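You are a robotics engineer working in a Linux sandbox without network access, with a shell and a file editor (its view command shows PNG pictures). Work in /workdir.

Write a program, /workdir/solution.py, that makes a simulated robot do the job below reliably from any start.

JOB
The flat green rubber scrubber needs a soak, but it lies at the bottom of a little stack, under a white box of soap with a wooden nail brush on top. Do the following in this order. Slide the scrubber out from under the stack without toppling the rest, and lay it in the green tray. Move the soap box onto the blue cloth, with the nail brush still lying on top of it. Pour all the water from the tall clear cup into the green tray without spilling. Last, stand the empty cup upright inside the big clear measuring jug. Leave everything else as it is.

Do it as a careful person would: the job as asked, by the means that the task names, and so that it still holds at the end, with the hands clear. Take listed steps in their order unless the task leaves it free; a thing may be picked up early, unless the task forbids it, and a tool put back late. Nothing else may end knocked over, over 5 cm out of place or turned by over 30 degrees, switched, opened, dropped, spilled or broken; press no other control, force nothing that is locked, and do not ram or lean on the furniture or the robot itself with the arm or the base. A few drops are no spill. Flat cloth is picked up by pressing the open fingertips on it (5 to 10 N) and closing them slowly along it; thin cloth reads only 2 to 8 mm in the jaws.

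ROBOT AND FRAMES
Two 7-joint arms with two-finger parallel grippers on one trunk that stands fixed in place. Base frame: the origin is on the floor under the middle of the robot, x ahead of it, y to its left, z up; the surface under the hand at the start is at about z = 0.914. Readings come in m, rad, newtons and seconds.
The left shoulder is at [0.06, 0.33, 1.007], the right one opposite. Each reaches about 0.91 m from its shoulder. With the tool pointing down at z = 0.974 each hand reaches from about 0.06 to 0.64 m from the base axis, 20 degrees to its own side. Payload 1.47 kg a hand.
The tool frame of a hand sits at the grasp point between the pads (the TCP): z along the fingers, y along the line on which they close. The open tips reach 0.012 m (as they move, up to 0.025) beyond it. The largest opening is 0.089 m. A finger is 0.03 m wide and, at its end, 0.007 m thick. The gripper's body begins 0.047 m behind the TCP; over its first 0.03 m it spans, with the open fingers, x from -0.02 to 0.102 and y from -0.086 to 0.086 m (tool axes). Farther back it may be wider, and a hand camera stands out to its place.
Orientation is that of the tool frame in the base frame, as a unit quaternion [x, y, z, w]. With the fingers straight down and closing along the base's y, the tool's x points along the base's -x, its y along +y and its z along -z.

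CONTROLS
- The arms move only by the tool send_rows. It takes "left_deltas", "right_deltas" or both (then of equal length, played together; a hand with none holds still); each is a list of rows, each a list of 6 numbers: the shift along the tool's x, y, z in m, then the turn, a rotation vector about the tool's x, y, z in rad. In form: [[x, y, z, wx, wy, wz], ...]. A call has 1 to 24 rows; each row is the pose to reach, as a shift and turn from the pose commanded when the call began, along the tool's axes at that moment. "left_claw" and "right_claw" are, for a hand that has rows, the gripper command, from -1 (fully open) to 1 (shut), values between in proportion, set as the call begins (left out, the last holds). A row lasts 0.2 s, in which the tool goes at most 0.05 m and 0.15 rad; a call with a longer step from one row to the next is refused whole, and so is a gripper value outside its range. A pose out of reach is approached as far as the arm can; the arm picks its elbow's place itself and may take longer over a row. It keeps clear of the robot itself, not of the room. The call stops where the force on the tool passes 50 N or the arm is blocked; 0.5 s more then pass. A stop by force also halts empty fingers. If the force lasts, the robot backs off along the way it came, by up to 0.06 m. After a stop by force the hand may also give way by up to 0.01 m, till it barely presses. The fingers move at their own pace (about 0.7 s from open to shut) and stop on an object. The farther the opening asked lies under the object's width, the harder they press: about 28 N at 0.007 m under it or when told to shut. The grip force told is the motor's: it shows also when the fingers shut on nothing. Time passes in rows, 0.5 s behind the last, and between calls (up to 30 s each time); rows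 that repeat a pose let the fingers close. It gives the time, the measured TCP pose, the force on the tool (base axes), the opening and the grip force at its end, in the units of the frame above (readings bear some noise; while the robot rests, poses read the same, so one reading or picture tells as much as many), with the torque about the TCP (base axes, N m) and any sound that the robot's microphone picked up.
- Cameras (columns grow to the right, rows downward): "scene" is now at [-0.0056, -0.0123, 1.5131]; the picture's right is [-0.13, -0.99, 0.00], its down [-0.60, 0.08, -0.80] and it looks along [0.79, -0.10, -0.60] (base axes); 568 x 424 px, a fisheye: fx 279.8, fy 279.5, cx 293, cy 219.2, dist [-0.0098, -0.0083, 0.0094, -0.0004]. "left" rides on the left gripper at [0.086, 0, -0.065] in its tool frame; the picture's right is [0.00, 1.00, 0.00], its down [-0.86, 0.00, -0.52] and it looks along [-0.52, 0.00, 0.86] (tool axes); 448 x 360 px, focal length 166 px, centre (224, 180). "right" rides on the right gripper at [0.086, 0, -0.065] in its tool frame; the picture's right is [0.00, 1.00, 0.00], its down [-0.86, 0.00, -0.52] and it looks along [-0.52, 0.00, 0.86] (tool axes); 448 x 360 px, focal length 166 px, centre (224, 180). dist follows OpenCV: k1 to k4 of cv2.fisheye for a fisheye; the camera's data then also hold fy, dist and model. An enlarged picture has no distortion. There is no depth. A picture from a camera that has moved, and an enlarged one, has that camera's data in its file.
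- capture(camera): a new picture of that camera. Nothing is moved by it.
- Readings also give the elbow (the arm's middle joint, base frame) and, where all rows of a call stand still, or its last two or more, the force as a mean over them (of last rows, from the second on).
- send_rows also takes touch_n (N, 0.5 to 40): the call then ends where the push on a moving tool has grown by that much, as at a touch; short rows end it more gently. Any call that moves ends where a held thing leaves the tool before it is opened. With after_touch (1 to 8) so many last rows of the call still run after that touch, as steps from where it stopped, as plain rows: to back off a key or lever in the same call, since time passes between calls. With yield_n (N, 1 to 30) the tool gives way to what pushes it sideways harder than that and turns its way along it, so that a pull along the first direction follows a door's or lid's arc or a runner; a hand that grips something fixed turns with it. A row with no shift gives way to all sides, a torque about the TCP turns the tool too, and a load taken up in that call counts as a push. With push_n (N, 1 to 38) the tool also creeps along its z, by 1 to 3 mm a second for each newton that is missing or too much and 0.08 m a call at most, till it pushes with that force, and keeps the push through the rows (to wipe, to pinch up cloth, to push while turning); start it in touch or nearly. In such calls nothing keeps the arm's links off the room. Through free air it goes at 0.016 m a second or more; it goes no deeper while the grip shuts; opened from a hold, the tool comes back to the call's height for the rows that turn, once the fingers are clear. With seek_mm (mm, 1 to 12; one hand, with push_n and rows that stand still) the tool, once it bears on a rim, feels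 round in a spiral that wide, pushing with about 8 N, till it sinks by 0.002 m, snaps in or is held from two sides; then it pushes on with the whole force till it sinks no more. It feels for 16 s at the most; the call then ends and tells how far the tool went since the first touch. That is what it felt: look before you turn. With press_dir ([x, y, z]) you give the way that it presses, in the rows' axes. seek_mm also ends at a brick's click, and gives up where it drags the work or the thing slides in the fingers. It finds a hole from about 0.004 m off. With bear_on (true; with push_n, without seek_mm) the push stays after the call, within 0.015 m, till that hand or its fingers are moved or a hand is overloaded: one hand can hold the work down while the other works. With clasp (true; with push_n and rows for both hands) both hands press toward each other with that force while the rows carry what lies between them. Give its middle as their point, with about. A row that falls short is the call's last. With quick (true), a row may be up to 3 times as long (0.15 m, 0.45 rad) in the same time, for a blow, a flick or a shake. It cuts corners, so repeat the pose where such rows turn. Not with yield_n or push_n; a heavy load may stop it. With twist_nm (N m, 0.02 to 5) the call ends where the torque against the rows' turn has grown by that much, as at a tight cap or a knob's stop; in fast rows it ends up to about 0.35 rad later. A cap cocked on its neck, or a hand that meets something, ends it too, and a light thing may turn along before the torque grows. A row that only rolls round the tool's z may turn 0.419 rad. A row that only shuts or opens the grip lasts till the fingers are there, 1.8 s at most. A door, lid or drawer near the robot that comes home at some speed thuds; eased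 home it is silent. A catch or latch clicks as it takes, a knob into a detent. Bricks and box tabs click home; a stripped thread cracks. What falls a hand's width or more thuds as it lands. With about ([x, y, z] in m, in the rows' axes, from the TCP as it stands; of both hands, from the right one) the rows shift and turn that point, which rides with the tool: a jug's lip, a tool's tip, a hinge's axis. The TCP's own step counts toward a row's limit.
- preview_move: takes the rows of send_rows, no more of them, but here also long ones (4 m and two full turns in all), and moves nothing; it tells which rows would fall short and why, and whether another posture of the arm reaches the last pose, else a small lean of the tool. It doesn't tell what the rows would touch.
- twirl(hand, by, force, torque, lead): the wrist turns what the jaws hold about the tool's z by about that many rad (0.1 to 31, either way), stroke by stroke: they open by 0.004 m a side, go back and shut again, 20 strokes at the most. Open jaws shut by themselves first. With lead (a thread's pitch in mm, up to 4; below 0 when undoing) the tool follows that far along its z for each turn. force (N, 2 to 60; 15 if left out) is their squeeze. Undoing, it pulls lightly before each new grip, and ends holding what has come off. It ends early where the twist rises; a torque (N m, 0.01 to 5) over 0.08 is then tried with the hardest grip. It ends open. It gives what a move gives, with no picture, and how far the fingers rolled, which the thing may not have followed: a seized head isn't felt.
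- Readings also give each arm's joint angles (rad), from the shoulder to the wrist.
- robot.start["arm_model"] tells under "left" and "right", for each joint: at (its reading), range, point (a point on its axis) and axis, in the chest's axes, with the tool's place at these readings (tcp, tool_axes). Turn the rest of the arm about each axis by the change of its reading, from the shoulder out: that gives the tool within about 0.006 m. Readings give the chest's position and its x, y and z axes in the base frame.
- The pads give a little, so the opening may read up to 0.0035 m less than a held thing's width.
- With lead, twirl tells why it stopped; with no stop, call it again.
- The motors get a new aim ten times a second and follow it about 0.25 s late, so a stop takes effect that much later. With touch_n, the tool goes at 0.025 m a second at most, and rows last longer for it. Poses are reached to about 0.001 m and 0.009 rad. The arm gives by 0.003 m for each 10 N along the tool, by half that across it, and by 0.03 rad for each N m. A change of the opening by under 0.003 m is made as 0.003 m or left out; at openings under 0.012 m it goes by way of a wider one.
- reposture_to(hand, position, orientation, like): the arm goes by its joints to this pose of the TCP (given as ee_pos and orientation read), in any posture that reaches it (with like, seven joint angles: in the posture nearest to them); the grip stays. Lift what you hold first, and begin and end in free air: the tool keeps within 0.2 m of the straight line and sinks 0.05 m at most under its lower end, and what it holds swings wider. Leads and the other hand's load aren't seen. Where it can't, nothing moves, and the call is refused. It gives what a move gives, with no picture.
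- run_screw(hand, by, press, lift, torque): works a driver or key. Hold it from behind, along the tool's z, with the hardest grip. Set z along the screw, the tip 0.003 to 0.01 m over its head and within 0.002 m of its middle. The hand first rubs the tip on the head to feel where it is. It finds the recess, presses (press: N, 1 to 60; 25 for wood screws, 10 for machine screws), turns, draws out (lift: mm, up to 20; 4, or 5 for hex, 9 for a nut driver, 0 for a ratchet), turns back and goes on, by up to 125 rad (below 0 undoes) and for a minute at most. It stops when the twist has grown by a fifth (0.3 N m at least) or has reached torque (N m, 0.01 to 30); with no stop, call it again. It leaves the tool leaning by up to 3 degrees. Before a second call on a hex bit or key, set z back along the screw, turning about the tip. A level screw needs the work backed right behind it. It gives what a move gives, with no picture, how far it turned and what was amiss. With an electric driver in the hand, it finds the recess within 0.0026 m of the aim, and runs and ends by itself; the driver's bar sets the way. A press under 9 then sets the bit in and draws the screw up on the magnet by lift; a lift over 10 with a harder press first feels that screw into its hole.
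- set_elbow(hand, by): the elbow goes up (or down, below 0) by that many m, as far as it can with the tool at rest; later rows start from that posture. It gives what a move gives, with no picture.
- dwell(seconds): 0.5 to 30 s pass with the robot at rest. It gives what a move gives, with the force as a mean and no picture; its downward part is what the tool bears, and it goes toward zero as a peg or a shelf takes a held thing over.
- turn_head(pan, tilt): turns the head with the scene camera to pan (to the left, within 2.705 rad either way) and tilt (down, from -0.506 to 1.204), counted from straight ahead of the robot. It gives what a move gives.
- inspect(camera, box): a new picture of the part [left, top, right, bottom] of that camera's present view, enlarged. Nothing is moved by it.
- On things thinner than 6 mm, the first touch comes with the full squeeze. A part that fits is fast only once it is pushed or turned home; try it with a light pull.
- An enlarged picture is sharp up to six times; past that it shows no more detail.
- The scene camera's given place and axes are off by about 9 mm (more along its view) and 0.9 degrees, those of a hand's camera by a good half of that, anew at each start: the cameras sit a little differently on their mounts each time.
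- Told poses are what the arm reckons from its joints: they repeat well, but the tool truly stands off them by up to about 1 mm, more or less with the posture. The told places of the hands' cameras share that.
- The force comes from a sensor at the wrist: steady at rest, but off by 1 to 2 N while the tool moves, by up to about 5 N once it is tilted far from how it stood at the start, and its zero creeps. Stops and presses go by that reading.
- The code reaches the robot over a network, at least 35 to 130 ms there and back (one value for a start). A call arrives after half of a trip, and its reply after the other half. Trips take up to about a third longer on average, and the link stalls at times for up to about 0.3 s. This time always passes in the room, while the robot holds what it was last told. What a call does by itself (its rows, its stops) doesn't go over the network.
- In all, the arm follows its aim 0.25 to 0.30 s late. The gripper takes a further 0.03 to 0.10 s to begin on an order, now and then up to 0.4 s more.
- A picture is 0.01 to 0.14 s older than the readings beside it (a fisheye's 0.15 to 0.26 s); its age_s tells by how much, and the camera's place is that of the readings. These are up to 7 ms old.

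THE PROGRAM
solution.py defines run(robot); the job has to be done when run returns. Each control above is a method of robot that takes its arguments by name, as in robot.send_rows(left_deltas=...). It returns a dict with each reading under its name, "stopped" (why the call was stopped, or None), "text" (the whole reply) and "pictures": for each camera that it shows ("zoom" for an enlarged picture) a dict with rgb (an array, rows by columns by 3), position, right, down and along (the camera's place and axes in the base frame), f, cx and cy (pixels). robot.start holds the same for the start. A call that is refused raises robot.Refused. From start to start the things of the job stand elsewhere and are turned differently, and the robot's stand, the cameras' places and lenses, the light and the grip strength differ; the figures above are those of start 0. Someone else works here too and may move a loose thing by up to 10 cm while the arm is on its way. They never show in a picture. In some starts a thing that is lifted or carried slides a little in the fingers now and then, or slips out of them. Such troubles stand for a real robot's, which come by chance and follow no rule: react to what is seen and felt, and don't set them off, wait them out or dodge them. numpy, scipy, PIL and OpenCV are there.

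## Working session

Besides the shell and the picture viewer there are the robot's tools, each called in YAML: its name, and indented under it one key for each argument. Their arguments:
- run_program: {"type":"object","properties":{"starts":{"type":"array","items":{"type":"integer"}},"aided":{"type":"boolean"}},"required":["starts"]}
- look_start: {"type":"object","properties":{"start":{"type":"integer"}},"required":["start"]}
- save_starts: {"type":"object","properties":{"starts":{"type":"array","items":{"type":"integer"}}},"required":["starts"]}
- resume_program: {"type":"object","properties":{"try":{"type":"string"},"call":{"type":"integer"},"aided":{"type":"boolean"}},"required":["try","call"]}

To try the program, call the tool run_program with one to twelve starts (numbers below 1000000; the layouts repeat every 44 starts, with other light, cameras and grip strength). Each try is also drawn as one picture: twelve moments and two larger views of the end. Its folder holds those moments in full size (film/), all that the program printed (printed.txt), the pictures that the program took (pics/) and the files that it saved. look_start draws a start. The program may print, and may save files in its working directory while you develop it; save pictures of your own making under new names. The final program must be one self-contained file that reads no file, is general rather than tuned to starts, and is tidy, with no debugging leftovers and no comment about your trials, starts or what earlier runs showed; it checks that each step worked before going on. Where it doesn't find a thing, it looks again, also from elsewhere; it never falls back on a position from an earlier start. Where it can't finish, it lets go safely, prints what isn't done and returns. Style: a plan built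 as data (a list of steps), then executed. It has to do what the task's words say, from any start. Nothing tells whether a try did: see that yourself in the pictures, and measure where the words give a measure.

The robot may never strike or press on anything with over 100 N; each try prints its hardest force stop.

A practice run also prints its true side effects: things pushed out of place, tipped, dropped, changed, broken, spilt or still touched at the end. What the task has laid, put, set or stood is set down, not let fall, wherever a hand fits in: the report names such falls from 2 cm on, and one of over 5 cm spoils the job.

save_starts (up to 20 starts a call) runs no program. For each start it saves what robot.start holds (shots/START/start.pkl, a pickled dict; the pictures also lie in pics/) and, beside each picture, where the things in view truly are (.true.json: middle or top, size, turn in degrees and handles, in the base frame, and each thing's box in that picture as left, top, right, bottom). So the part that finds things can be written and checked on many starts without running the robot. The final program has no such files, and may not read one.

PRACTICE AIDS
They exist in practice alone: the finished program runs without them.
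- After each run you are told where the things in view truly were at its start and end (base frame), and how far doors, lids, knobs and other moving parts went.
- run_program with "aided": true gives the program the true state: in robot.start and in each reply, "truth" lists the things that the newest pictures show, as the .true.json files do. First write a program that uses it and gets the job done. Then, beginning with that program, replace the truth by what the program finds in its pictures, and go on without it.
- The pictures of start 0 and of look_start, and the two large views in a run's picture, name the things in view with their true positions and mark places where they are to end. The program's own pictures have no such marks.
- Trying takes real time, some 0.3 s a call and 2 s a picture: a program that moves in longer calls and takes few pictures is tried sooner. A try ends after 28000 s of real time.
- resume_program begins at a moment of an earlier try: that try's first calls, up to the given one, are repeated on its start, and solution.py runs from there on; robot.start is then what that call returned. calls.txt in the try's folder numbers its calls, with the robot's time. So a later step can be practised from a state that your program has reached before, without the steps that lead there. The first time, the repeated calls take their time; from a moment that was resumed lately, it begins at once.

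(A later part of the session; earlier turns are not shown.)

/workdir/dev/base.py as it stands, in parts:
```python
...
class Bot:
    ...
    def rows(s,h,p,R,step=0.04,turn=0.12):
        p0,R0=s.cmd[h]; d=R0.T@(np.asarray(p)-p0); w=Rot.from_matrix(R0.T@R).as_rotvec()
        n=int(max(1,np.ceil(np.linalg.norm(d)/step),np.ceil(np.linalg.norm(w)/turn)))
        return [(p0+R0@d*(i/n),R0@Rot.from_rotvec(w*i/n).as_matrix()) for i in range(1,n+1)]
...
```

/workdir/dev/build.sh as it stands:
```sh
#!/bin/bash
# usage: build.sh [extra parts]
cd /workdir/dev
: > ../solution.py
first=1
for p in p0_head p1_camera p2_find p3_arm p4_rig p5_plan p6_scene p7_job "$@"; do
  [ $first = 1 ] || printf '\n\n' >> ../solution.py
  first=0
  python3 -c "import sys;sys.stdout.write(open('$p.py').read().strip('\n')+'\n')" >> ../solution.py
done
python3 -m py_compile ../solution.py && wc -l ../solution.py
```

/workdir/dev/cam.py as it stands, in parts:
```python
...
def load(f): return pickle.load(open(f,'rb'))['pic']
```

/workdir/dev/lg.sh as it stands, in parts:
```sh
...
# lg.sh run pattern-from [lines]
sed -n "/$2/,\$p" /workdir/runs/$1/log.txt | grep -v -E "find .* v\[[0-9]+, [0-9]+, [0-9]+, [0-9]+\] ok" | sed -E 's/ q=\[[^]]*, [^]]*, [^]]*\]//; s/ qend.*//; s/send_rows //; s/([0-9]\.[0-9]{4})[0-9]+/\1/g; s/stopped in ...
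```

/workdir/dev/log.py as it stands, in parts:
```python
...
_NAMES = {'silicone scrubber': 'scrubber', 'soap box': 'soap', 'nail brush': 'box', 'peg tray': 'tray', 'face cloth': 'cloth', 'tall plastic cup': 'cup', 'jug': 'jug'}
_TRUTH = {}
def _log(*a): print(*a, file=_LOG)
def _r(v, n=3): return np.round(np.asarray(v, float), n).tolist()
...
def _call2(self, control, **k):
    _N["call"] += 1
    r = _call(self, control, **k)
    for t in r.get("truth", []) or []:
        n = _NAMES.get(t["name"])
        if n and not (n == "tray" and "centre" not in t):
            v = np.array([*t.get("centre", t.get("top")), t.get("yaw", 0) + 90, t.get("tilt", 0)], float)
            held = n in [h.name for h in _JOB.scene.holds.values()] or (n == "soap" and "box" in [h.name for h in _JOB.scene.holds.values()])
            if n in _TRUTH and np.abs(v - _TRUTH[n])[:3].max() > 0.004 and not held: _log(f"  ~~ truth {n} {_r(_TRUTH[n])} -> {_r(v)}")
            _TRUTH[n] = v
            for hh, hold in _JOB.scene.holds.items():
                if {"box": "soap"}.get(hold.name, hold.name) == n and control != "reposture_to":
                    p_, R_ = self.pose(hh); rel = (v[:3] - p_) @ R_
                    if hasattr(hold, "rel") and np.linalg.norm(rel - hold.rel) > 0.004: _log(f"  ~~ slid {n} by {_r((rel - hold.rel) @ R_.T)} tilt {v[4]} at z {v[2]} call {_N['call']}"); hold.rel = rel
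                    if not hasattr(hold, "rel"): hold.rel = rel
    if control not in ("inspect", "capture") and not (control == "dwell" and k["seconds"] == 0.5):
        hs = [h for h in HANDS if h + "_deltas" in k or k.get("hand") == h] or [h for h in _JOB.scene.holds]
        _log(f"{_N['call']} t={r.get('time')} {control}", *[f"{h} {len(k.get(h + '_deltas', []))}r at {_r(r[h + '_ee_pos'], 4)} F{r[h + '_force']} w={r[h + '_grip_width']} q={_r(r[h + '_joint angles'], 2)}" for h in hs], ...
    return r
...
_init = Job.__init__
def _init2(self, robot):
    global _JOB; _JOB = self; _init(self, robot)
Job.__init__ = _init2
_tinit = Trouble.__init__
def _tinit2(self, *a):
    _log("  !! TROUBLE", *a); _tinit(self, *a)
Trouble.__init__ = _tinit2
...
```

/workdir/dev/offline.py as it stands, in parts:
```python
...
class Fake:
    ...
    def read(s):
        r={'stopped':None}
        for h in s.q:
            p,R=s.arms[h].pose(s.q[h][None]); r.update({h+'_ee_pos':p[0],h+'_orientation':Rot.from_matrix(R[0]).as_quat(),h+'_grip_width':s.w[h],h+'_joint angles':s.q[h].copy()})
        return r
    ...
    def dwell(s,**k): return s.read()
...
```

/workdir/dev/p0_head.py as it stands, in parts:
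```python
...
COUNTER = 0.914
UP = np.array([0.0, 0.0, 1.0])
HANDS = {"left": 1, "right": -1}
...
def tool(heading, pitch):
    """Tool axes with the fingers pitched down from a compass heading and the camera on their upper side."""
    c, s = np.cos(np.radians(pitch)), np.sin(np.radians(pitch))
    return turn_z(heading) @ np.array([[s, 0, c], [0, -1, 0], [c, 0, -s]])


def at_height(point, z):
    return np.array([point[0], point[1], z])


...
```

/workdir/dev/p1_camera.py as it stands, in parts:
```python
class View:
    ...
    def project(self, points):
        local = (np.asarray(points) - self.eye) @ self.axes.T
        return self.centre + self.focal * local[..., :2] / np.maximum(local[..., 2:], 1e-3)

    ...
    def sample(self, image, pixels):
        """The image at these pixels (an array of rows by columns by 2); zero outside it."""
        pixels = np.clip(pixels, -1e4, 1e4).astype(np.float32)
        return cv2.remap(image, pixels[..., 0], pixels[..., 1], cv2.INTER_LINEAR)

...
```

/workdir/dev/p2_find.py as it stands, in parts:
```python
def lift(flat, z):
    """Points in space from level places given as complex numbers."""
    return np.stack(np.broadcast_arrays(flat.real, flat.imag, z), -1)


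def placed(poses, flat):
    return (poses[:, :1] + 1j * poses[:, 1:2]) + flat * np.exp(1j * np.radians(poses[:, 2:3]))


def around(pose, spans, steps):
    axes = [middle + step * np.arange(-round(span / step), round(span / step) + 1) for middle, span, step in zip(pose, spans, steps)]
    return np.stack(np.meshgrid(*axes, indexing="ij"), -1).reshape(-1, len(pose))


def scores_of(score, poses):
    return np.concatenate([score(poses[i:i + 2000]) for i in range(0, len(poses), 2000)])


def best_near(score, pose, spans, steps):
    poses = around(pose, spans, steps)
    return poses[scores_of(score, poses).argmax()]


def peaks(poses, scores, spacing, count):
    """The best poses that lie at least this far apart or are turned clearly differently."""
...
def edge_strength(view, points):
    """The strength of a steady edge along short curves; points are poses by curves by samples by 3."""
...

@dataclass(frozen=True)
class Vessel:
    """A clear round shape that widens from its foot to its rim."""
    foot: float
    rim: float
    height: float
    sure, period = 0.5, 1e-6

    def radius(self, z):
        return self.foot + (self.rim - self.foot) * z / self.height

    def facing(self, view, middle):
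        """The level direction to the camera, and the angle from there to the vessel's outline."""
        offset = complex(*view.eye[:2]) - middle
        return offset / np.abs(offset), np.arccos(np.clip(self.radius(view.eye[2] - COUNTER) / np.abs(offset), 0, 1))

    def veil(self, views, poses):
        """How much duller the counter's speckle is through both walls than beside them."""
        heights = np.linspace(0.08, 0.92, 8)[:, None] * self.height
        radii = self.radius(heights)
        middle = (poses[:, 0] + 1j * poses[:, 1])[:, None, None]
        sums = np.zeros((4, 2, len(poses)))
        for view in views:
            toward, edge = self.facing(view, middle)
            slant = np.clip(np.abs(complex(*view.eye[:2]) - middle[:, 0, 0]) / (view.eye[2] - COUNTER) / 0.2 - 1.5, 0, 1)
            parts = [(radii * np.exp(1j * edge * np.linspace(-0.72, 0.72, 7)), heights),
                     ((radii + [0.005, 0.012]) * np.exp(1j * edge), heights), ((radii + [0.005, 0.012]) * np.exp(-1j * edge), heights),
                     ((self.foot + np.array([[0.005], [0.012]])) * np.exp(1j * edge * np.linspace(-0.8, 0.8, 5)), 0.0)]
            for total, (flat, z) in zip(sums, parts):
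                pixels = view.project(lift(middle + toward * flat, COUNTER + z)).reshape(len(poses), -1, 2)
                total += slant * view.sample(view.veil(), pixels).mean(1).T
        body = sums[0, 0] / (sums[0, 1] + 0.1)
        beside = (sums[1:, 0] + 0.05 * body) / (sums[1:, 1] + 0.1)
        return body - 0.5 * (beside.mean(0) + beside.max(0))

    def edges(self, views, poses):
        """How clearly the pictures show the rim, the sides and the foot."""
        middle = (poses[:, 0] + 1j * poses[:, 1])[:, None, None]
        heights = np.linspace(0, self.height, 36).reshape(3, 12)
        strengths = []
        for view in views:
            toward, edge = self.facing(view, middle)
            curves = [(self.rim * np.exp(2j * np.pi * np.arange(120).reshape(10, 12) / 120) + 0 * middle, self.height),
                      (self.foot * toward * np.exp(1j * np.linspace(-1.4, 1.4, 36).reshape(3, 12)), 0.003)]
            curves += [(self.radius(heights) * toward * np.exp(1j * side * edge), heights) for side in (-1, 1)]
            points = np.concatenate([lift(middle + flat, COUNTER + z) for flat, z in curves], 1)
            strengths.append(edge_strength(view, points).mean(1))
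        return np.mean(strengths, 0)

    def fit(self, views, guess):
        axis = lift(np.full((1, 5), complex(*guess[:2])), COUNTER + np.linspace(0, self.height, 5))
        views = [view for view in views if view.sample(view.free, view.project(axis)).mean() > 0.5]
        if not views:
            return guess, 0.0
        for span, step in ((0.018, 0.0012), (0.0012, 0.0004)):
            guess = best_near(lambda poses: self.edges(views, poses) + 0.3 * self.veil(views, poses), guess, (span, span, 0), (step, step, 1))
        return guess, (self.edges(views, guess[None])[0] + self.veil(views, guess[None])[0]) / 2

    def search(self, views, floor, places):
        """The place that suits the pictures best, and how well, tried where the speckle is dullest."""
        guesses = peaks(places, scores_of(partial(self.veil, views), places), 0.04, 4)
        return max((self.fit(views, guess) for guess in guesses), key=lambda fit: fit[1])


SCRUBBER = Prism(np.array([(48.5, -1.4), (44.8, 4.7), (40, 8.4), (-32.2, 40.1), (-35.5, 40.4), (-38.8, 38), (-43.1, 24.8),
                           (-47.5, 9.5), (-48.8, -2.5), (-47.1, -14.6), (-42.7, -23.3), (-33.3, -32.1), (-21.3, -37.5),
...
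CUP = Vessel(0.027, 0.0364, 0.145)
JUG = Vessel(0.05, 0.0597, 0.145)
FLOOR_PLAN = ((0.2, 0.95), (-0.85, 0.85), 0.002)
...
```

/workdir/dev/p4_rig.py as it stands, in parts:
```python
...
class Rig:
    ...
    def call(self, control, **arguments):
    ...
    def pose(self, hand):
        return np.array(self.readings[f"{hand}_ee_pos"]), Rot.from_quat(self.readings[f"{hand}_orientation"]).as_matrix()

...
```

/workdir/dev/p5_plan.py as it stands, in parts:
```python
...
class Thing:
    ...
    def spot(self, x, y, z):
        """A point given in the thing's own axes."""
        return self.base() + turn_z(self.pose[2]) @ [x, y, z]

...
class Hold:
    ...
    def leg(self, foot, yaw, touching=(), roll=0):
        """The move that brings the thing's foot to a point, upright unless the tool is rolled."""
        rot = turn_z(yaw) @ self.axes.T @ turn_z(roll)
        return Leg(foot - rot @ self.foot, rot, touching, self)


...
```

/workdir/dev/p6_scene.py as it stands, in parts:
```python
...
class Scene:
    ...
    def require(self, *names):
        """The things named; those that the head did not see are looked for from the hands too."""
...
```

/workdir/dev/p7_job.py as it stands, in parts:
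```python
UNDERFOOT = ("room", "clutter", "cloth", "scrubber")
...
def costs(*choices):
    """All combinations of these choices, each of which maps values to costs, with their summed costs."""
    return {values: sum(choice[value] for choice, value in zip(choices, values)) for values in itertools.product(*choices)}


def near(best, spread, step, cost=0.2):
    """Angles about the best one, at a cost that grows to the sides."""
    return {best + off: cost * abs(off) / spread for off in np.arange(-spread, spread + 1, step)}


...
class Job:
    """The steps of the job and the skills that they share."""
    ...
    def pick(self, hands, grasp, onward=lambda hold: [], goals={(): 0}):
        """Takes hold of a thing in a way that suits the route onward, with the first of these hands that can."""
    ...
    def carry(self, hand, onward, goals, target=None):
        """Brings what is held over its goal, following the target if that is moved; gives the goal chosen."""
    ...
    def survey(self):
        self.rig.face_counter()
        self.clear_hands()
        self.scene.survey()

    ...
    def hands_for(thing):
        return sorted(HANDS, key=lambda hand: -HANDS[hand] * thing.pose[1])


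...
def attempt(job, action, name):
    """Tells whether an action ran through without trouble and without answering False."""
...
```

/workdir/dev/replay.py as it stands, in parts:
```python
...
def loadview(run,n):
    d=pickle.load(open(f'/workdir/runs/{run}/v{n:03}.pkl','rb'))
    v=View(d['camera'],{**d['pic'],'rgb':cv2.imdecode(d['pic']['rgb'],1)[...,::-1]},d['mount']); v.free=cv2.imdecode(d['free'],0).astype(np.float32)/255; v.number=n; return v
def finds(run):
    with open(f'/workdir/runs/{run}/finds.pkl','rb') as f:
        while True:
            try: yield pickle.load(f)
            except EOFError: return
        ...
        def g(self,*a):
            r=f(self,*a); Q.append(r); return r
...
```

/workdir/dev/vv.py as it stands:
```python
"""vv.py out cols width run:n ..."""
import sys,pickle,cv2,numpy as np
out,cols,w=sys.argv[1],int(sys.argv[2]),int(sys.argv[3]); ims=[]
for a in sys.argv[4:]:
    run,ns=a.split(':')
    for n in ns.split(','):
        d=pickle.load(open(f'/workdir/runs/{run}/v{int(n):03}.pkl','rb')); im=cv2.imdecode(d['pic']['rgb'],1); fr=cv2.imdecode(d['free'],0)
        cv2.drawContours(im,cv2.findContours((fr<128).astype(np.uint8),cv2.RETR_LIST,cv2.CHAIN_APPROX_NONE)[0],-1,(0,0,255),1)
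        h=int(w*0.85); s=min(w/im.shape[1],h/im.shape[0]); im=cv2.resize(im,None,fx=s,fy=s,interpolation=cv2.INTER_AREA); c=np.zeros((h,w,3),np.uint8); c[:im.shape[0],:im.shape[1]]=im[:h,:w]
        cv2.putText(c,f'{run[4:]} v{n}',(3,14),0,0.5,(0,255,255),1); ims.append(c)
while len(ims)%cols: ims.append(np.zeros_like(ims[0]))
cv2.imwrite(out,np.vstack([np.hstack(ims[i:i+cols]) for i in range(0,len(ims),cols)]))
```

View /workdir/tmp/a.png

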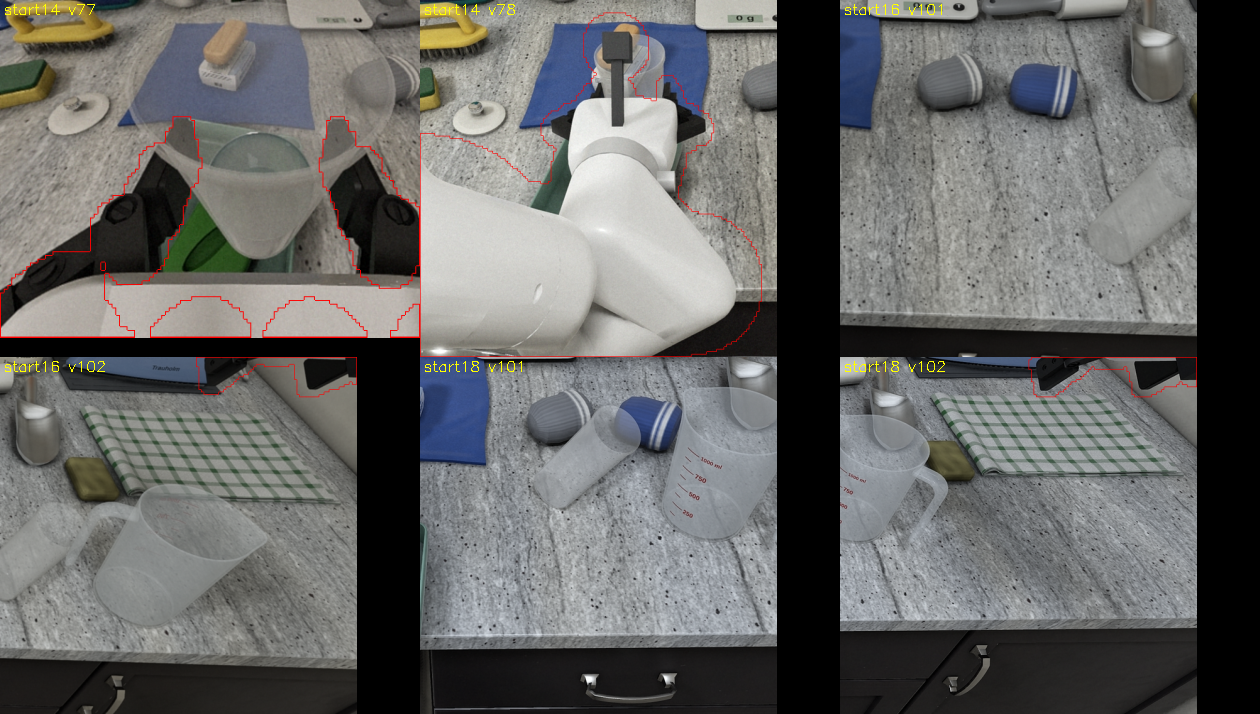

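```bash
cd /workdir; sed -n '251,254p' runs/014_start16/calls.txt | cut -c1-100; sed -n '258,261p' runs/014_start18/calls.txt | cut -c1-100
cat > dev/r1.py <<'E'
PLAN = [PLAN[0], PLAN[-1]]
ATTEMPTS = 1
def _deep(cup, heading, pitch):
    rot = tool(heading, pitch)
    return cup.spot(0, 0, CUP.height) + 0.03 * rot[:, 2], rot
HANG_CUP = replace(HANG_CUP, pose_for=_deep)
def _stand(self):
    cup, jug = self.scene.require("cup", "jug")
    def onward(hold, yaw):
        return [hold.leg(at_height(cup.pose, COUNTER + JUG.height + 0.025), cup.pose[2], UNDERFOOT), hold.leg(at_height(jug.pose, COUNTER + JUG.height + 0.025), yaw)]
    goals = costs(near(cup.pose[2], 90, 30, 0.1))
    hand = self.pick(self.hands_for(jug), HANG_CUP, onward, goals)
    self.rig.call("dwell", seconds=0.6)
    self.carry(hand, onward, goals, "jug")
    self.cup_lowered = True
PLAN[1] = replace(PLAN[1], act=_stand)
def run(robot):
    job = Job(robot); job.survey()
    attempt(job, _stand, "x"); job.rig.call("dwell", seconds=0.6)
E
dev/build.sh log r1
```

```text
251 481.1 s inspect
252 481.3 s inspect
253 494.8 s reposture_to
254 495.9 s dwell
258 507.9 s inspect
259 508.1 s inspect
260 521.2 s reposture_to
261 522.3 s dwell
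1541 ../solution.py
```

resume_program:
  try: "014_start16"
  call: 252
  aided: true

```text
start 16: the program crashed; ended at 550 s after 30 calls; force stops 0; side effects: none; picture: runs/015_start16/film.png
truly, at the start (base frame, m): silicone scrubber middle [0.5, -0.099, 0.921], turned -90.0 degrees; peg tray top [0.4, 0.203, 0.918], turned 80.0 degrees; soap box middle [0.509, -0.105, 0.944], turned -90.0 degrees; face cloth middle [0.731, 0.128, 0.917], its own corners [[0.596, 0.266, 0.918], [0.593, 0.004, 0.917], [0.858, -0.004, 0.916], [0.862, 0.259, 0.919]], 100% lying open; tall plastic cup middle [0.402, 0.537, 0.987], turned 169.0 degrees; peg tray middle [0.4, 0.203, 0.934], turned 80.0 degrees; jug top [0.404, -0.442, 0.918], turned 72.0 degrees; nail brush middle [0.509, -0.105, 0.978], turned -90.0 degrees
truly, at the end (base frame, m): silicone scrubber middle [0.4, 0.203, 0.925], turned -89.0 degrees; peg tray top [0.4, 0.203, 0.918], turned 80.0 degrees; soap box middle [0.708, 0.128, 0.936], turned -44.0 degrees; face cloth middle [0.731, 0.128, 0.917], its own corners [[0.596, 0.266, 0.918], [0.593, 0.004, 0.917], [0.858, -0.004, 0.916], [0.862, 0.259, 0.919]], 100% lying open; tall plastic cup middle [0.465, -0.121, 0.987], turned 119.0 degrees; peg tray middle [0.4, 0.203, 0.934], turned 80.0 degrees; jug top [0.404, -0.442, 0.918], turned 72.0 degrees; striped sport socks middle [0.66, -0.1, 0.941]; striped sport socks middle [0.65, -0.22, 0.941]; sponge middle [0.66, 0.45, 0.93]; sink stopper middle [0.62, 0.33, 0.928], turned -90.0 degrees; measuring jug middle [0.409, -0.428, 0.986], turned 72.0 degrees; nail brush middle [0.708, 0.126, 0.97], turned -43.0 degrees; top drawer middle [0.544, -0.17, 0.769], slid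 to 0.0 (shut 0.0, open 0.42); scrubbing brush middle [0.79, 0.433, 0.956], turned -82.0 degrees; worn sponge middle [0.624, -0.455, 0.925]
truly, parts that move: tumble dryer program dial turns from 0 (shut) to 315 (open) degrees: 0 at the start, 0 to 0 on the way, 0 at the end; top drawer slides from 0 (shut) to 420 (open) mm: 0 at the start, 0 to 0 on the way, 0 at the end; spray bottle trigger turns from 0 (shut) to 20 (open) degrees: -0 at the start, -0 to -0 on the way, -0 at the end; tumble dryer water tank slides from 0 (shut) to 200 (open) mm: 0 at the start, 0 to 0 on the way, 0 at the end; washer start button slides from 0 (shut) to 3 (open) mm: -0 at the start, -0 to -0 on the way, -0 at the end; kitchen scale tare button slides from 0 (shut) to 2 (open) mm: -0 at the start, -0 to -0 on the way, -0 at the end
Traceback (most recent call last):
  File "solution.py", line 1541, in run
    attempt(job, _stand, "x"); job.rig.call("dwell", seconds=0.6)
    ~~~~~~~^^^^^^^^^^^^^^^^^^
  File "solution.py", line 1413, in attempt
    return action(job) in (None, True)
           ~~~~~~^^^^^
  File "solution.py", line 1534, in _stand
    hand = self.pick(self.hands_for(jug), HANG_CUP, onward, goals)
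  File "solution.py", line 1159, in pick
    if scene.sight(hand, grasp.name) > 0.012:
       ~~~~~~~~~~~^^^^^^^^^^^^^^^^^^
  File "solution.py", line 1043, in sight
    if not self.find(name, [self.rig.look(hand, middle, radius + 0.03), self.rig.look("scene", middle, radius + 0.09)]):
                            ~~~~~~~~~~~~~^^^^^^^^^^^^^^^^^^^^^^^^^^^^^
  File "solution.py", line 1471, in _look2
    v = _look(self, *a, **k); _N["view"] += 1; v.number = _N["view"]
  File "solution.py", line 707, in look
    picture = self.call("inspect", camera=camera, box=self.box_around(camera, point, radius))["pictures"]["zoom"]
                                                      ~~~~~~~~~~~~~~~^^^^^^^^^^^^^^^^^^^^^^^
  File "solution.py", line 715, in box_around
    picture = self.head_picture if camera == "scene" else self.robot.start["pictures"][camera]
                                                          ~~~~~~~~~~~~~~~~~~~~~~~~~~~~^^^^^^^^
KeyError: 'right'
```

resume_program:
  try: "014_start18"
  call: 259
  aided: true

```text
start 18: the program crashed; ended at 575 s after 30 calls; force stops 0; side effects: none; picture: runs/016_start18/film.png
truly, at the start (base frame, m): silicone scrubber middle [0.55, -0.149, 0.921], turned -90.0 degrees; peg tray top [0.432, 0.131, 0.918], turned 87.0 degrees; soap box middle [0.559, -0.155, 0.944], turned -90.0 degrees; face cloth middle [0.781, 0.078, 0.917], its own corners [[0.646, 0.216, 0.918], [0.643, -0.047, 0.917], [0.908, -0.054, 0.916], [0.912, 0.208, 0.919]], 100% lying open; tall plastic cup middle [0.46, 0.506, 0.987], turned -156.0 degrees; peg tray middle [0.432, 0.131, 0.934], turned 87.0 degrees; jug top [0.551, -0.314, 0.918], turned -139.0 degrees; nail brush middle [0.559, -0.155, 0.978],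 turned -90.0 degrees; measuring jug middle [0.54, -0.324, 0.986], turned -139.0 degrees; sink stopper middle [0.67, 0.28, 0.928], turned -90.0 degrees
truly, at the end (base frame, m): silicone scrubber middle [0.431, 0.131, 0.925], turned -89.0 degrees; peg tray top [0.432, 0.131, 0.918], turned 87.0 degrees; soap box middle [0.732, 0.076, 0.936], turned -10.0 degrees; face cloth middle [0.782, 0.078, 0.917], its own corners [[0.646, 0.216, 0.918], [0.643, -0.047, 0.917], [0.908, -0.054, 0.916], [0.912, 0.208, 0.919]], 100% lying open; tall plastic cup middle [0.514, -0.124, 0.987], turned 172.0 degrees; peg tray middle [0.432, 0.131, 0.934], turned 87.0 degrees; jug top [0.551, -0.314, 0.918], turned -139.0 degrees; measuring jug middle [0.54, -0.324, 0.986], turned -139.0 degrees; striped sport socks middle [0.71, -0.15, 0.941]; striped sport socks middle [0.7, -0.27, 0.941]; nail brush middle [0.732, 0.077, 0.97], turned -10.0 degrees; sponge middle [0.71, 0.4, 0.93]; sink stopper middle [0.67, 0.28, 0.928], turned -90.0 degrees; top drawer middle [0.594, -0.22, 0.769], slid to 0.0 (shut 0.0, open 0.42)
truly, parts that move: tumble dryer program dial turns from 0 (shut) to 315 (open) degrees: 0 at the start, 0 to 0 on the way, 0 at the end; tumble dryer water tank slides from 0 (shut) to 200 (open) mm: 0 at the start, 0 to 0 on the way, 0 at the end; top drawer slides from 0 (shut) to 420 (open) mm: 0 at the start, 0 to 0 on the way, 0 at the end; middle drawer slides from 0 (shut) to 420 (open) mm: 0 at the start, 0 to 0 on the way, 0 at the end; washer start button slides from 0 (shut) to 3 (open) mm: -0 at the start, -0 to -0 on the way, -0 at the end
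Traceback (most recent call last):
  File "solution.py", line 1541, in run
    attempt(job, _stand, "x"); job.rig.call("dwell", seconds=0.6)
    ~~~~~~~^^^^^^^^^^^^^^^^^^
  File "solution.py", line 1413, in attempt
    return action(job) in (None, True)
           ~~~~~~^^^^^
  File "solution.py", line 1534, in _stand
    hand = self.pick(self.hands_for(jug), HANG_CUP, onward, goals)
  File "solution.py", line 1159, in pick
    if scene.sight(hand, grasp.name) > 0.012:
       ~~~~~~~~~~~^^^^^^^^^^^^^^^^^^
  File "solution.py", line 1043, in sight
    if not self.find(name, [self.rig.look(hand, middle, radius + 0.03), self.rig.look("scene", middle, radius + 0.09)]):
                            ~~~~~~~~~~~~~^^^^^^^^^^^^^^^^^^^^^^^^^^^^^
  File "solution.py", line 1471, in _look2
    v = _look(self, *a, **k); _N["view"] += 1; v.number = _N["view"]
  File "solution.py", line 707, in look
    picture = self.call("inspect", camera=camera, box=self.box_around(camera, point, radius))["pictures"]["zoom"]
                                                      ~~~~~~~~~~~~~~~^^^^^^^^^^^^^^^^^^^^^^^
  File "solution.py", line 715, in box_around
    picture = self.head_picture if camera == "scene" else self.robot.start["pictures"][camera]
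                                                          ~~~~~~~~~~~~~~~~~~~~~~~~~~~~^^^^^^^^
KeyError: 'right'
```

```bash
cd /workdir; python3 - <<'E'
p='dev/log.py'; s=open(p).read()
s=s.replace('''    global _JOB; _JOB = self; _init(self, robot)
''','''    global _JOB; _JOB = self
    if robot.start.get("time", 1) > 0:
        st = {**robot.start, **robot.dwell(seconds=0.5)}; st["pictures"] = {h: robot.capture(camera=h)["pictures"][h] for h in HANDS}; robot.start = st
    _init(self, robot)
''')
s=s.replace('''                    if not hasattr(hold, "rel"): hold.rel = rel
''','')
s=s.replace('''if hasattr(hold, "rel") and np.linalg.norm(rel - hold.rel) > 0.004''','''if not hasattr(hold, "rel"): hold.rel = (_PREV.get(n, v)[:3] - _PREV.get(hh, self.pose(hh))[0]) @ _PREV.get(hh, self.pose(hh))[1]
                    if np.linalg.norm(rel - hold.rel) > 0.005''')
s=s.replace('''    if control not in ("inspect", "capture") and not''','''    _PREV.update(_TRUTH); _PREV.update({h: self.pose(h) for h in HANDS})
    if control not in ("inspect", "capture") and not''')
s=s.replace("_TRUTH = {}\n","_TRUTH = {}; _PREV = {}\n")
open(p,'w').write(s)
E
dev/build.sh log r1
```

```text
1545 ../solution.py
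```

resume_program:
  try: "014_start16"
  call: 252
  aided: true

```text
start 16: the program ran to its end; ended at 587 s after 57 calls; force stops 0; side effects: rinse cup is still touched; picture: runs/017_start16/film.png
truly, at the start (base frame, m): silicone scrubber middle [0.5, -0.099, 0.921], turned -90.0 degrees; peg tray top [0.4, 0.203, 0.918], turned 80.0 degrees; soap box middle [0.509, -0.105, 0.944], turned -90.0 degrees; face cloth middle [0.731, 0.128, 0.917], its own corners [[0.596, 0.266, 0.918], [0.593, 0.004, 0.917], [0.858, -0.004, 0.916], [0.862, 0.259, 0.919]], 100% lying open; tall plastic cup middle [0.402, 0.537, 0.987], turned 169.0 degrees; peg tray middle [0.4, 0.203, 0.934], turned 80.0 degrees; jug top [0.404, -0.442, 0.918], turned 72.0 degrees; nail brush middle [0.509, -0.105, 0.978], turned -90.0 degrees
truly, at the end (base frame, m): silicone scrubber middle [0.4, 0.203, 0.925], turned -89.0 degrees; peg tray top [0.4, 0.203, 0.918], turned 80.0 degrees; soap box middle [0.708, 0.128, 0.936], turned -44.0 degrees; face cloth middle [0.731, 0.128, 0.917], its own corners [[0.596, 0.266, 0.918], [0.593, 0.004, 0.917], [0.858, -0.004, 0.916], [0.862, 0.259, 0.919]], 100% lying open; tall plastic cup middle [0.406, -0.444, 1.157], turned 123.0 degrees; peg tray middle [0.4, 0.203, 0.934], turned 80.0 degrees; jug top [0.404, -0.442, 0.918], turned 72.0 degrees; measuring jug middle [0.409, -0.428, 0.986], turned 72.0 degrees; worn sponge middle [0.624, -0.455, 0.925]; sponge middle [0.66, 0.45, 0.93]; sink stopper middle [0.62, 0.33, 0.928], turned -90.0 degrees; striped sport socks middle [0.65, -0.22, 0.941]; scrubbing brush middle [0.79, 0.433, 0.956], turned -82.0 degrees; tumble dryer program dial middle [0.386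, 0.407, 0.776], turned to 0.0 degrees (shut 0.0, open 315.0)
truly, parts that move: tumble dryer program dial turns from 0 (shut) to 315 (open) degrees: 0 at the start, 0 to 0 on the way, 0 at the end; top drawer slides from 0 (shut) to 420 (open) mm: 0 at the start, 0 to 0 on the way, 0 at the end; kitchen scale tare button slides from 0 (shut) to 2 (open) mm: -0 at the start, -0 to -0 on the way, -0 at the end
```

resume_program:
  try: "014_start18"
  call: 259
  aided: true

```text
start 18: the program ran to its end; ended at 610 s after 57 calls; force stops 0; side effects: jug was pushed out of place; rinse cup is still touched; picture: runs/018_start18/film.png
truly, at the start (base frame, m): silicone scrubber middle [0.55, -0.149, 0.921], turned -90.0 degrees; peg tray top [0.432, 0.131, 0.918], turned 87.0 degrees; soap box middle [0.559, -0.155, 0.944], turned -90.0 degrees; face cloth middle [0.781, 0.078, 0.917], its own corners [[0.646, 0.216, 0.918], [0.643, -0.047, 0.917], [0.908, -0.054, 0.916], [0.912, 0.208, 0.919]], 100% lying open; tall plastic cup middle [0.46, 0.506, 0.987], turned -156.0 degrees; peg tray middle [0.432, 0.131, 0.934], turned 87.0 degrees; jug top [0.551, -0.314, 0.918], turned -139.0 degrees; nail brush middle [0.559, -0.155, 0.978], turned -90.0 degrees; measuring jug middle [0.54, -0.324, 0.986], turned -139.0 degrees; sink stopper middle [0.67, 0.28, 0.928], turned -90.0 degrees
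truly, at the end (base frame, m): silicone scrubber middle [0.431, 0.131, 0.925], turned -89.0 degrees; peg tray top [0.432, 0.131, 0.918], turned 87.0 degrees; soap box middle [0.732, 0.076, 0.936], turned -10.0 degrees; face cloth middle [0.782, 0.078, 0.917], its own corners [[0.646, 0.216, 0.918], [0.643, -0.047, 0.917], [0.908, -0.054, 0.916], [0.912, 0.208, 0.919]], 100% lying open; tall plastic cup middle [0.552, -0.313, 1.129], turned -180.0 degrees; peg tray middle [0.432, 0.131, 0.934], turned 87.0 degrees; jug top [0.566, -0.398, 0.918], turned -140.0 degrees; measuring jug middle [0.554, -0.407, 0.986], turned -140.0 degrees; striped sport socks middle [0.7, -0.27, 0.941]; striped sport socks middle [0.71, -0.15, 0.941]; worn sponge middle [0.674, -0.505, 0.925]; sponge middle [0.71, 0.4, 0.93]; powder scoop middle [0.82, -0.45, 0.935], turned -10.0 degrees; sink stopper middle [0.67, 0.28, 0.928], turned -90.0 degrees; top drawer middle [0.594, -0.22, 0.769], slid to 0.0 (shut 0.0, open 0.42)
truly, parts that move: tumble dryer program dial turns from 0 (shut) to 315 (open) degrees: 0 at the start, 0 to 0 on the way, 0 at the end; tumble dryer water tank slides from 0 (shut) to 200 (open) mm: 0 at the start, 0 to 0 on the way, 0 at the end; top drawer slides from 0 (shut) to 420 (open) mm: 0 at the start, 0 to 0 on the way, 0 at the end; kitchen scale tare button slides from 0 (shut) to 2 (open) mm: -0 at the start, -0 to -0 on the way, -0 at the end
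x: the jug does not stay in place
```

```bash
cd /workdir; for r in runs/017* runs/018*; do tail -8 $r/log.txt | sed -E 's/ q=\[[^]]*, [^]]*\]//' | cut -c1-140; echo; done
```

```text
45 t=570.6 send_rows right 10r at [0.4672, -0.1213, 1.0293] F[0.5, -0.4, 0.2] w=0.0887 
46 t=571.7 send_rows right 1r at [0.4671, -0.1213, 1.0292] F[0.4, -0.3, 0.0] w=0.0724 
48 t=574.0 dwell right 0r at [0.4671, -0.1213, 1.0292] F[0.4, -0.3, 0.0] w=0.0724 
  plan right <locals> [0.0] c=0.08 7/7 0.3s {} qend [-0.08, -0.36, -0.19, 1.74, -0.04, 1.67, -0.26]
49 t=578.0 send_rows right 15r at [0.4677, -0.1215, 1.1999] F[0.6, -0.8, -0.3] w=0.0716 
50 t=583.4 send_rows right 24r at [0.4079, -0.4438, 1.1992] F[0.4, -0.6, -0.4] w=0.0716 
  find jug v[19, 20] ok [0.406, -0.444, 0.0] q=[np.float64(0.86)] err [2.0, -2.0] 0.0 0.9s
54 t=587.0 dwell right 0r at [0.408, -0.4435, 1.1992] F[0.4, -0.4, -0.5] w=0.0716 

  plan right <locals> [0.0] c=0.09 7/7 0.1s {} qend [0.14, 0.08, -0.11, 1.29, 0.01, 1.68, 0.03]
  ~~ slid cup by [-0.0, 0.001, -0.027] tilt 0.0 at z 1.13 call 49
49 t=602.2 send_rows right 15r at [0.5153, -0.1233, 1.2] F[0.5, 0.2, -0.8] w=0.0716 
  ~~ truth jug [0.551, -0.314, 0.918, -49.0, 0.0] -> [0.566, -0.398, 0.918, -50.0, 0.0]
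50 t=606.3 send_rows right 17r at [0.5531, -0.313, 1.1994] F[0.2, 0.8, -0.4] w=0.0716 
  find jug v[19, 20] ok [0.567, -0.398, 0.0] q=[np.float64(0.62)] err [1.2, 0.0] 0.0 0.6s
  !! TROUBLE the jug does not stay in place
54 t=609.5 dwell right 0r at [0.553, -0.3128, 1.1994] F[0.0, 0.9, -0.4] w=0.0716 
```

```bash
cd /workdir; sed -n '/STEP pour/,$p' runs/014_start14/log.txt | grep -E "^[0-9]+ .*w=0.0[67]|~~" | sed -E 's/ t=[0-9.]+ send_rows//; s/ q=\[[^]]*\]//; s/stopped in row/STOP/; s/ F\[[^]]*\]//' | cut -c1-80 | sed -n '9,22p'; python3 - <<'E'
import pickle
for r in ('014_start4','014_start13','014_start9'):
    f=open(f'runs/{r}/finds.pkl','rb'); L=[]
    try:
        while 1: L.append(pickle.load(f))
    except EOFError: pass
    print(r,L[-1]['views'],L[-1]['name'],[round(float(g[1]),2) for g in L[-1]['got']])
E
cat dev/replay.py
```

```text
243 right 1r at [0.4701, -0.036, 1.0023] w=0.0676 
245 right 9r at [0.4702, -0.0365, 1.082] w=0.0688 
246 right 12r at [0.4989, 0.0808, 1.0719] w=0.0688 
250 right 2r at [0.4992, 0.0811, 1.0815] w=0.0688 
251 right 12r at [0.4709, -0.0377, 1.0817] w=0.0683 
252 right 2r at [0.4709, -0.0375, 1.0816] w=0.0683 
253 right 15r at [0.4707, -0.0374, 1.0321] w=0.0683 
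254 right 24r at [0.4704, -0.037, 1.0151] w=0.0683 STOP 14 (right hand): the for
284 right 1r at [0.4699, -0.038, 1.0018] w=0.0667 
286 right 9r at [0.4698, -0.0378, 1.082] w=0.066 
287 right 12r at [0.4989, 0.0819, 1.0716] w=0.066 
291 right 2r at [0.4992, 0.0816, 1.0814] w=0.066 
292 right 12r at [0.4707, -0.0373, 1.0813] w=0.066 
293 right 2r at [0.471, -0.0376, 1.0814] w=0.066 
014_start4 [101, 102, 103, 104] cup [0.24, 0.36]
014_start13 [107, 108, 109, 110] cup [0.28, 0.31]
014_start9 [89, 90, 91, 92] cup [0.25, 0.36]
"""re-runs the saved finds of runs: replay.py [names=cup,jug] runs..."""
import sys,pickle,time,os
exec(''.join(open(f'/workdir/dev/{p}.py').read()+'\n\n' for p in 'p0_head p1_camera p2_find p3_arm p4_rig p5_plan p6_scene p7_job'.split()))
def loadview(run,n):
    d=pickle.load(open(f'/workdir/runs/{run}/v{n:03}.pkl','rb'))
    v=View(d['camera'],{**d['pic'],'rgb':cv2.imdecode(d['pic']['rgb'],1)[...,::-1]},d['mount']); v.free=cv2.imdecode(d['free'],0).astype(np.float32)/255; v.number=n; return v
def finds(run):
    with open(f'/workdir/runs/{run}/finds.pkl','rb') as f:
        while True:
            try: yield pickle.load(f)
            except EOFError: return
def scene_of(d):
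    s=Scene(None)
    for n,(p,fl) in d['before'].items():
        if n in s.things: s.things[n].pose=None if p is None else p.copy(); s.things[n].floor=fl
    s.holds={i:type('H',(),{'name':n}) for i,n in enumerate(d['held'])}
    s.known=lambda:{n:t for n,t in s.things.items() if t.pose is not None}
    return s
Q=[]
for c in (Prism,Vessel):
    def w(f):
        def g(self,*a):
            r=f(self,*a); Q.append(r); return r
        return g
    c.search=w(c.search)
if __name__=='__main__':
    names=os.environ.get('N','box,scrubber,tray,cloth,cup,jug').split(',')
    for run in sys.argv[1:]:
        for d in list(finds(run))[:int(os.environ.get('M',999))]:
            if d['name'] not in names: continue
            s=scene_of(d); Q.clear(); V=[loadview(run,n) for n in d['views']]; t=time.time(); ok=s.find(d['name'],V); T=d['truth'].get(d['name'])
            print(run,d['name'],d['views'],ok,[round(float(q[1]),2) for q in Q],None if T is None else (np.round((Q[-1][0][:2]-T[:2])*1000,1).tolist(),round(float(wrap(Q[-1][0][2]-T[3],s.things[d['name']].look.period)),1)),f'{time.time()-t:.1f}s')
```

```bash
cd /workdir; python3 dev/vv.py tmp/a.png 3 430 014_start4:103,104 014_start13:109 014_start9:91,92 014_start9:10
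```

```text
(no output)
```

View /workdir/tmp/a.png

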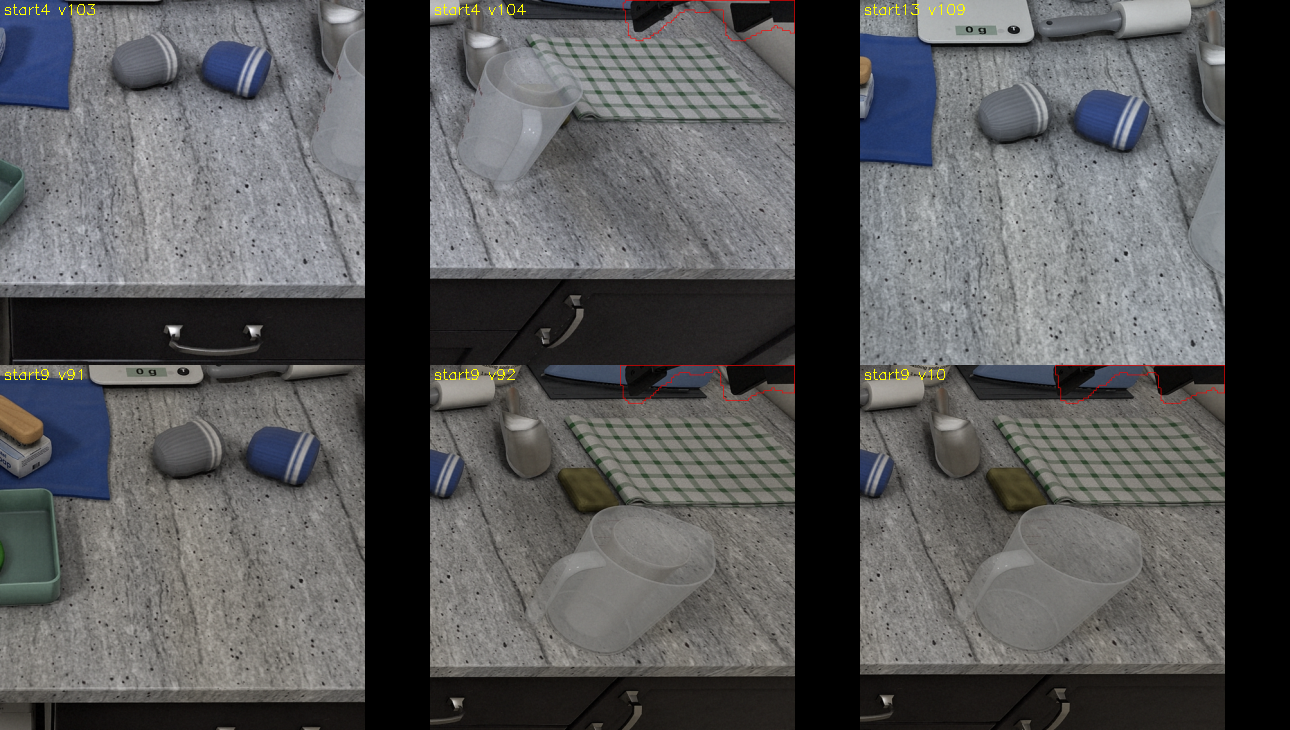

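```bash
cd /workdir; cp dev/p2_find.py tmp/p2_old.py; python3 - <<'E'
p='dev/p2_find.py'; s=open(p).read()
a=s.index('@dataclass(frozen=True)\nclass Vessel'); b=s.index('SCRUBBER = Prism')
s=s[:a]+'''class Vessel:
    """A clear round shape that widens from its foot to its rim; a lying one has its mouth along its x."""
    sure = 0.5

    def __init__(self, foot, rim, height, lying=False):
        self.foot, self.rim, self.height, self.lying = foot, rim, height, lying
        self.period = 360 if lying else 1e-6
        self.axes = Rot.from_euler("y", lying * np.arctan2(height, rim - foot)).as_matrix()
        self.origin = lying * np.array([-height / 2, 0, foot])

    def radius(self, z):
        return self.foot + (self.rim - self.foot) * z / self.height

    def frames(self, poses):
        """For each pose, the middle of the foot and the vessel's axes as rows."""
        turns = Rot.from_rotvec(np.outer(poses[:, 2], UP), degrees=True).as_matrix()
        return (poses * [1, 1, 0] + COUNTER * UP + turns @ self.origin)[:, None, None], (turns @ self.axes).transpose(0, 2, 1)[:, None]

    def facing(self, view, origins, axes):
        """The camera's bearing about the axis, the angle from there to the outline, and how slantwise it looks."""
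        x, y, z = np.moveaxis((view.eye - origins) @ axes.swapaxes(2, 3), -1, 0)
        off = np.hypot(x, y)
        return (x + 1j * y) / off, np.arccos(np.clip(self.radius(z) / off, -1, 1)), off / z

    def veil(self, views, poses):
        """How much duller the counter's speckle is through both walls than beside them."""
        heights = np.linspace(0.08, 0.92, 8)[:, None] * self.height
        radii = self.radius(heights)
        origins, axes = self.frames(poses)
        sums = np.zeros((4, 2, len(poses)))
        for view in views:
            toward, edge, slant = self.facing(view, origins, axes)
            parts = [(radii * np.exp(1j * edge * np.linspace(-0.72, 0.72, 7)), heights),
                     ((radii + [0.005, 0.012]) * np.exp(1j * edge), heights), ((radii + [0.005, 0.012]) * np.exp(-1j * edge), heights),
                     ((self.foot + np.array([[0.005], [0.012]])) * np.sign(slant) * np.exp(1j * edge * np.linspace(-0.8, 0.8, 5)),
                      -0.005 * self.lying)]
            for total, (flat, z) in zip(sums, parts):
                pixels = view.project(origins + lift(toward * flat, z) @ axes).reshape(len(poses), -1, 2)
                total += np.clip(np.abs(slant.ravel()) / 0.2 - 1.5, 0, 1) * view.sample(view.veil(), pixels).mean(1).T
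        body = sums[0, 0] / (sums[0, 1] + 0.1)
        beside = (sums[1:, 0] + 0.05 * body) / (sums[1:, 1] + 0.1)
        return body - 0.5 * (beside.mean(0) + beside.max(0))

    def edges(self, views, poses):
        """How clearly the pictures show the rim, the sides and the foot."""
        heights = np.linspace(0, self.height, 36).reshape(3, 12)
        origins, axes = self.frames(poses)
        strengths = []
        for view in views:
            toward, edge, _ = self.facing(view, origins, axes)
            curves = [(self.rim * np.exp(2j * np.pi * np.arange(120).reshape(10, 12) / 120), self.height),
                      (self.foot * np.exp(1j * np.linspace(-1.4, 1.4, 36).reshape(3, 12)), 0.003)]
            curves += [(self.radius(heights) * np.exp(1j * side * edge), heights) for side in (-1, 1)]
            points = origins + np.concatenate([lift(toward * flat, z) for flat, z in curves], 1) @ axes
            strengths.append(edge_strength(view, points).mean(1))
        return np.mean(strengths, 0)

    def fit(self, views, guess):
        origins, axes = self.frames(guess[None])
        axis = (origins + np.outer(np.linspace(0, self.height, 5), UP) @ axes)[0]
        views = [view for view in views if view.sample(view.free, view.project(axis)).mean() > 0.5]
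        if not views:
            return guess, 0.0
        for span, step in ((0.018, 0.003), (0.003, 0.001), (0.001, 0.0005)) if self.lying else ((0.018, 0.0012), (0.0012, 0.0004)):
            guess = best_near(lambda poses: self.edges(views, poses) + 0.3 * self.veil(views, poses), guess,
                              (span, span, 800 * span * self.lying), (step, step, 1000 * step))
        return guess, (self.edges(views, guess[None])[0] + self.veil(views, guess[None])[0]) / 2

    def search(self, views, floor, places):
        """The pose that suits the pictures best, and how well, tried where the speckle is dullest."""
        if self.lying:
            places = (places[::3, None] + np.outer(np.arange(0, 360, 20), UP)).reshape(-1, 3)
        guesses = peaks(places, scores_of(partial(self.veil, views), places), 0.04, 4)
        guesses += [guess + 180 * UP for guess in guesses if self.lying]
        return max((self.fit(views, guess) for guess in guesses), key=lambda fit: fit[1])


'''+s[b:]
s=s.replace('''JUG = Vessel(''','''FALLEN_CUP = Vessel(0.027, 0.0364, 0.145, lying=True)
JUG = Vessel(''')
open(p,'w').write(s)
E
cat > dev/t8.py <<'E'
exec(open('/workdir/dev/replay.py').read().split("if __name__")[0])
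for run,T in (('014_start16',(0.446,-0.306)),('014_start18',(0.618,-0.172)),('014_start9',(0,0)),('014_start4',(0,0))):
    F=[d for d in finds(run) if d['name']=='cup']
    for d in F[-2:] if T[0] else F[-1:]:
        V=[loadview(run,n) for n in d['views']]; t=time.time()
        places=around((0.56,0,0),(0.3,0.72,0),(0.01,0.01,1)); j=d['before']['jug'][0]; places=places[np.linalg.norm(places[:,:2]-j[:2],axis=1)>0.08]
        p,q=FALLEN_CUP.search(V,COUNTER,places); print(run,len(V),np.round(p,3),round(q,2),T,f'{time.time()-t:.1f}s')
for run in ['011_start3','013_start0','013_start2','013_start8','014_start4','014_start13','014_start9','014_start16','014_start18','014_start14']:
    F=[d for d in finds(run) if d['name']=='jug' and len(d['views'])==4]; out=[]
    for d in (F[2],F[3],F[-1]):
        V=[loadview(run,n) for n in d['views']]; j=d['before']['jug'][0]
        V=[v for v in V if v.sample(v.free,v.project(np.array([[[*j[:2],COUNTER+0.145]]]))).all()]
        poses=around(j,(0.02,0.02,0),(0.001,0.001,1)); poses=poses[np.linalg.norm(poses[:,:2]-j[:2],axis=1)<0.02]
        ring=CUP.rim*np.exp(2j*np.pi*np.arange(120)/120)
        sc=np.mean([edge_strength(v,lift(placed(poses,ring),COUNTER+0.149).reshape(-1,10,12,3)).mean(1) for v in V],0)
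        out.append(f'{sc.max():.2f}/{np.median(sc):.2f}')
    print(run,len(V),out)
E
python3 dev/t8.py; N=cup,jug M=12 python3 dev/replay.py 014_start9 | tail -2
```

```text
014_start16 10 [ 4.46e-01 -3.08e-01  3.13e+02] 0.61 (0.446, -0.306) 29.9s
014_start16 4 [ 4.48e-01 -3.06e-01  3.11e+02] 0.64 (0.446, -0.306) 10.4s
014_start18 10 [ 6.18e-01 -1.72e-01  3.17e+02] 0.73 (0.618, -0.172) 27.8s
014_start18 4 [ 6.180e-01 -1.730e-01  3.175e+02] 0.94 (0.618, -0.172) 10.1s
014_start9 4 [ 0.821  0.619 34.   ] 0.53 (0, 0) 11.8s
014_start4 4 [ 6.320e-01 -1.520e-01  3.715e+02] 0.51 (0, 0) 9.9s
011_start3 1 ['0.64/0.24', '0.62/0.24', '1.39/0.32']
013_start0 1 ['0.64/0.35', '0.64/0.35', '0.76/0.36']
013_start2 1 ['0.51/0.29', '0.51/0.29', '0.68/0.34']
013_start8 1 ['0.64/0.27', '0.60/0.28', '0.92/0.28']
014_start4 1 ['0.66/0.30', '0.64/0.30', '0.89/0.36']
014_start13 1 ['0.77/0.33', '0.81/0.33', '1.38/0.33']
014_start9 1 ['0.51/0.24', '0.50/0.23', '0.94/0.28']
014_start16 1 ['0.56/0.28', '0.56/0.28', '0.54/0.28']
014_start18 2 ['0.74/0.25', '0.74/0.25', '0.76/0.26']
014_start14 1 ['0.61/0.28', '0.62/0.28', '0.62/0.28']
014_start9 jug [11, 12, 13, 14] True [0.84] ([-1.2, 0.8], -0.0) 0.7s
014_start9 cup [11, 12, 13, 14] True [0.73] ([0.8, -0.6], -0.0) 0.9s
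```

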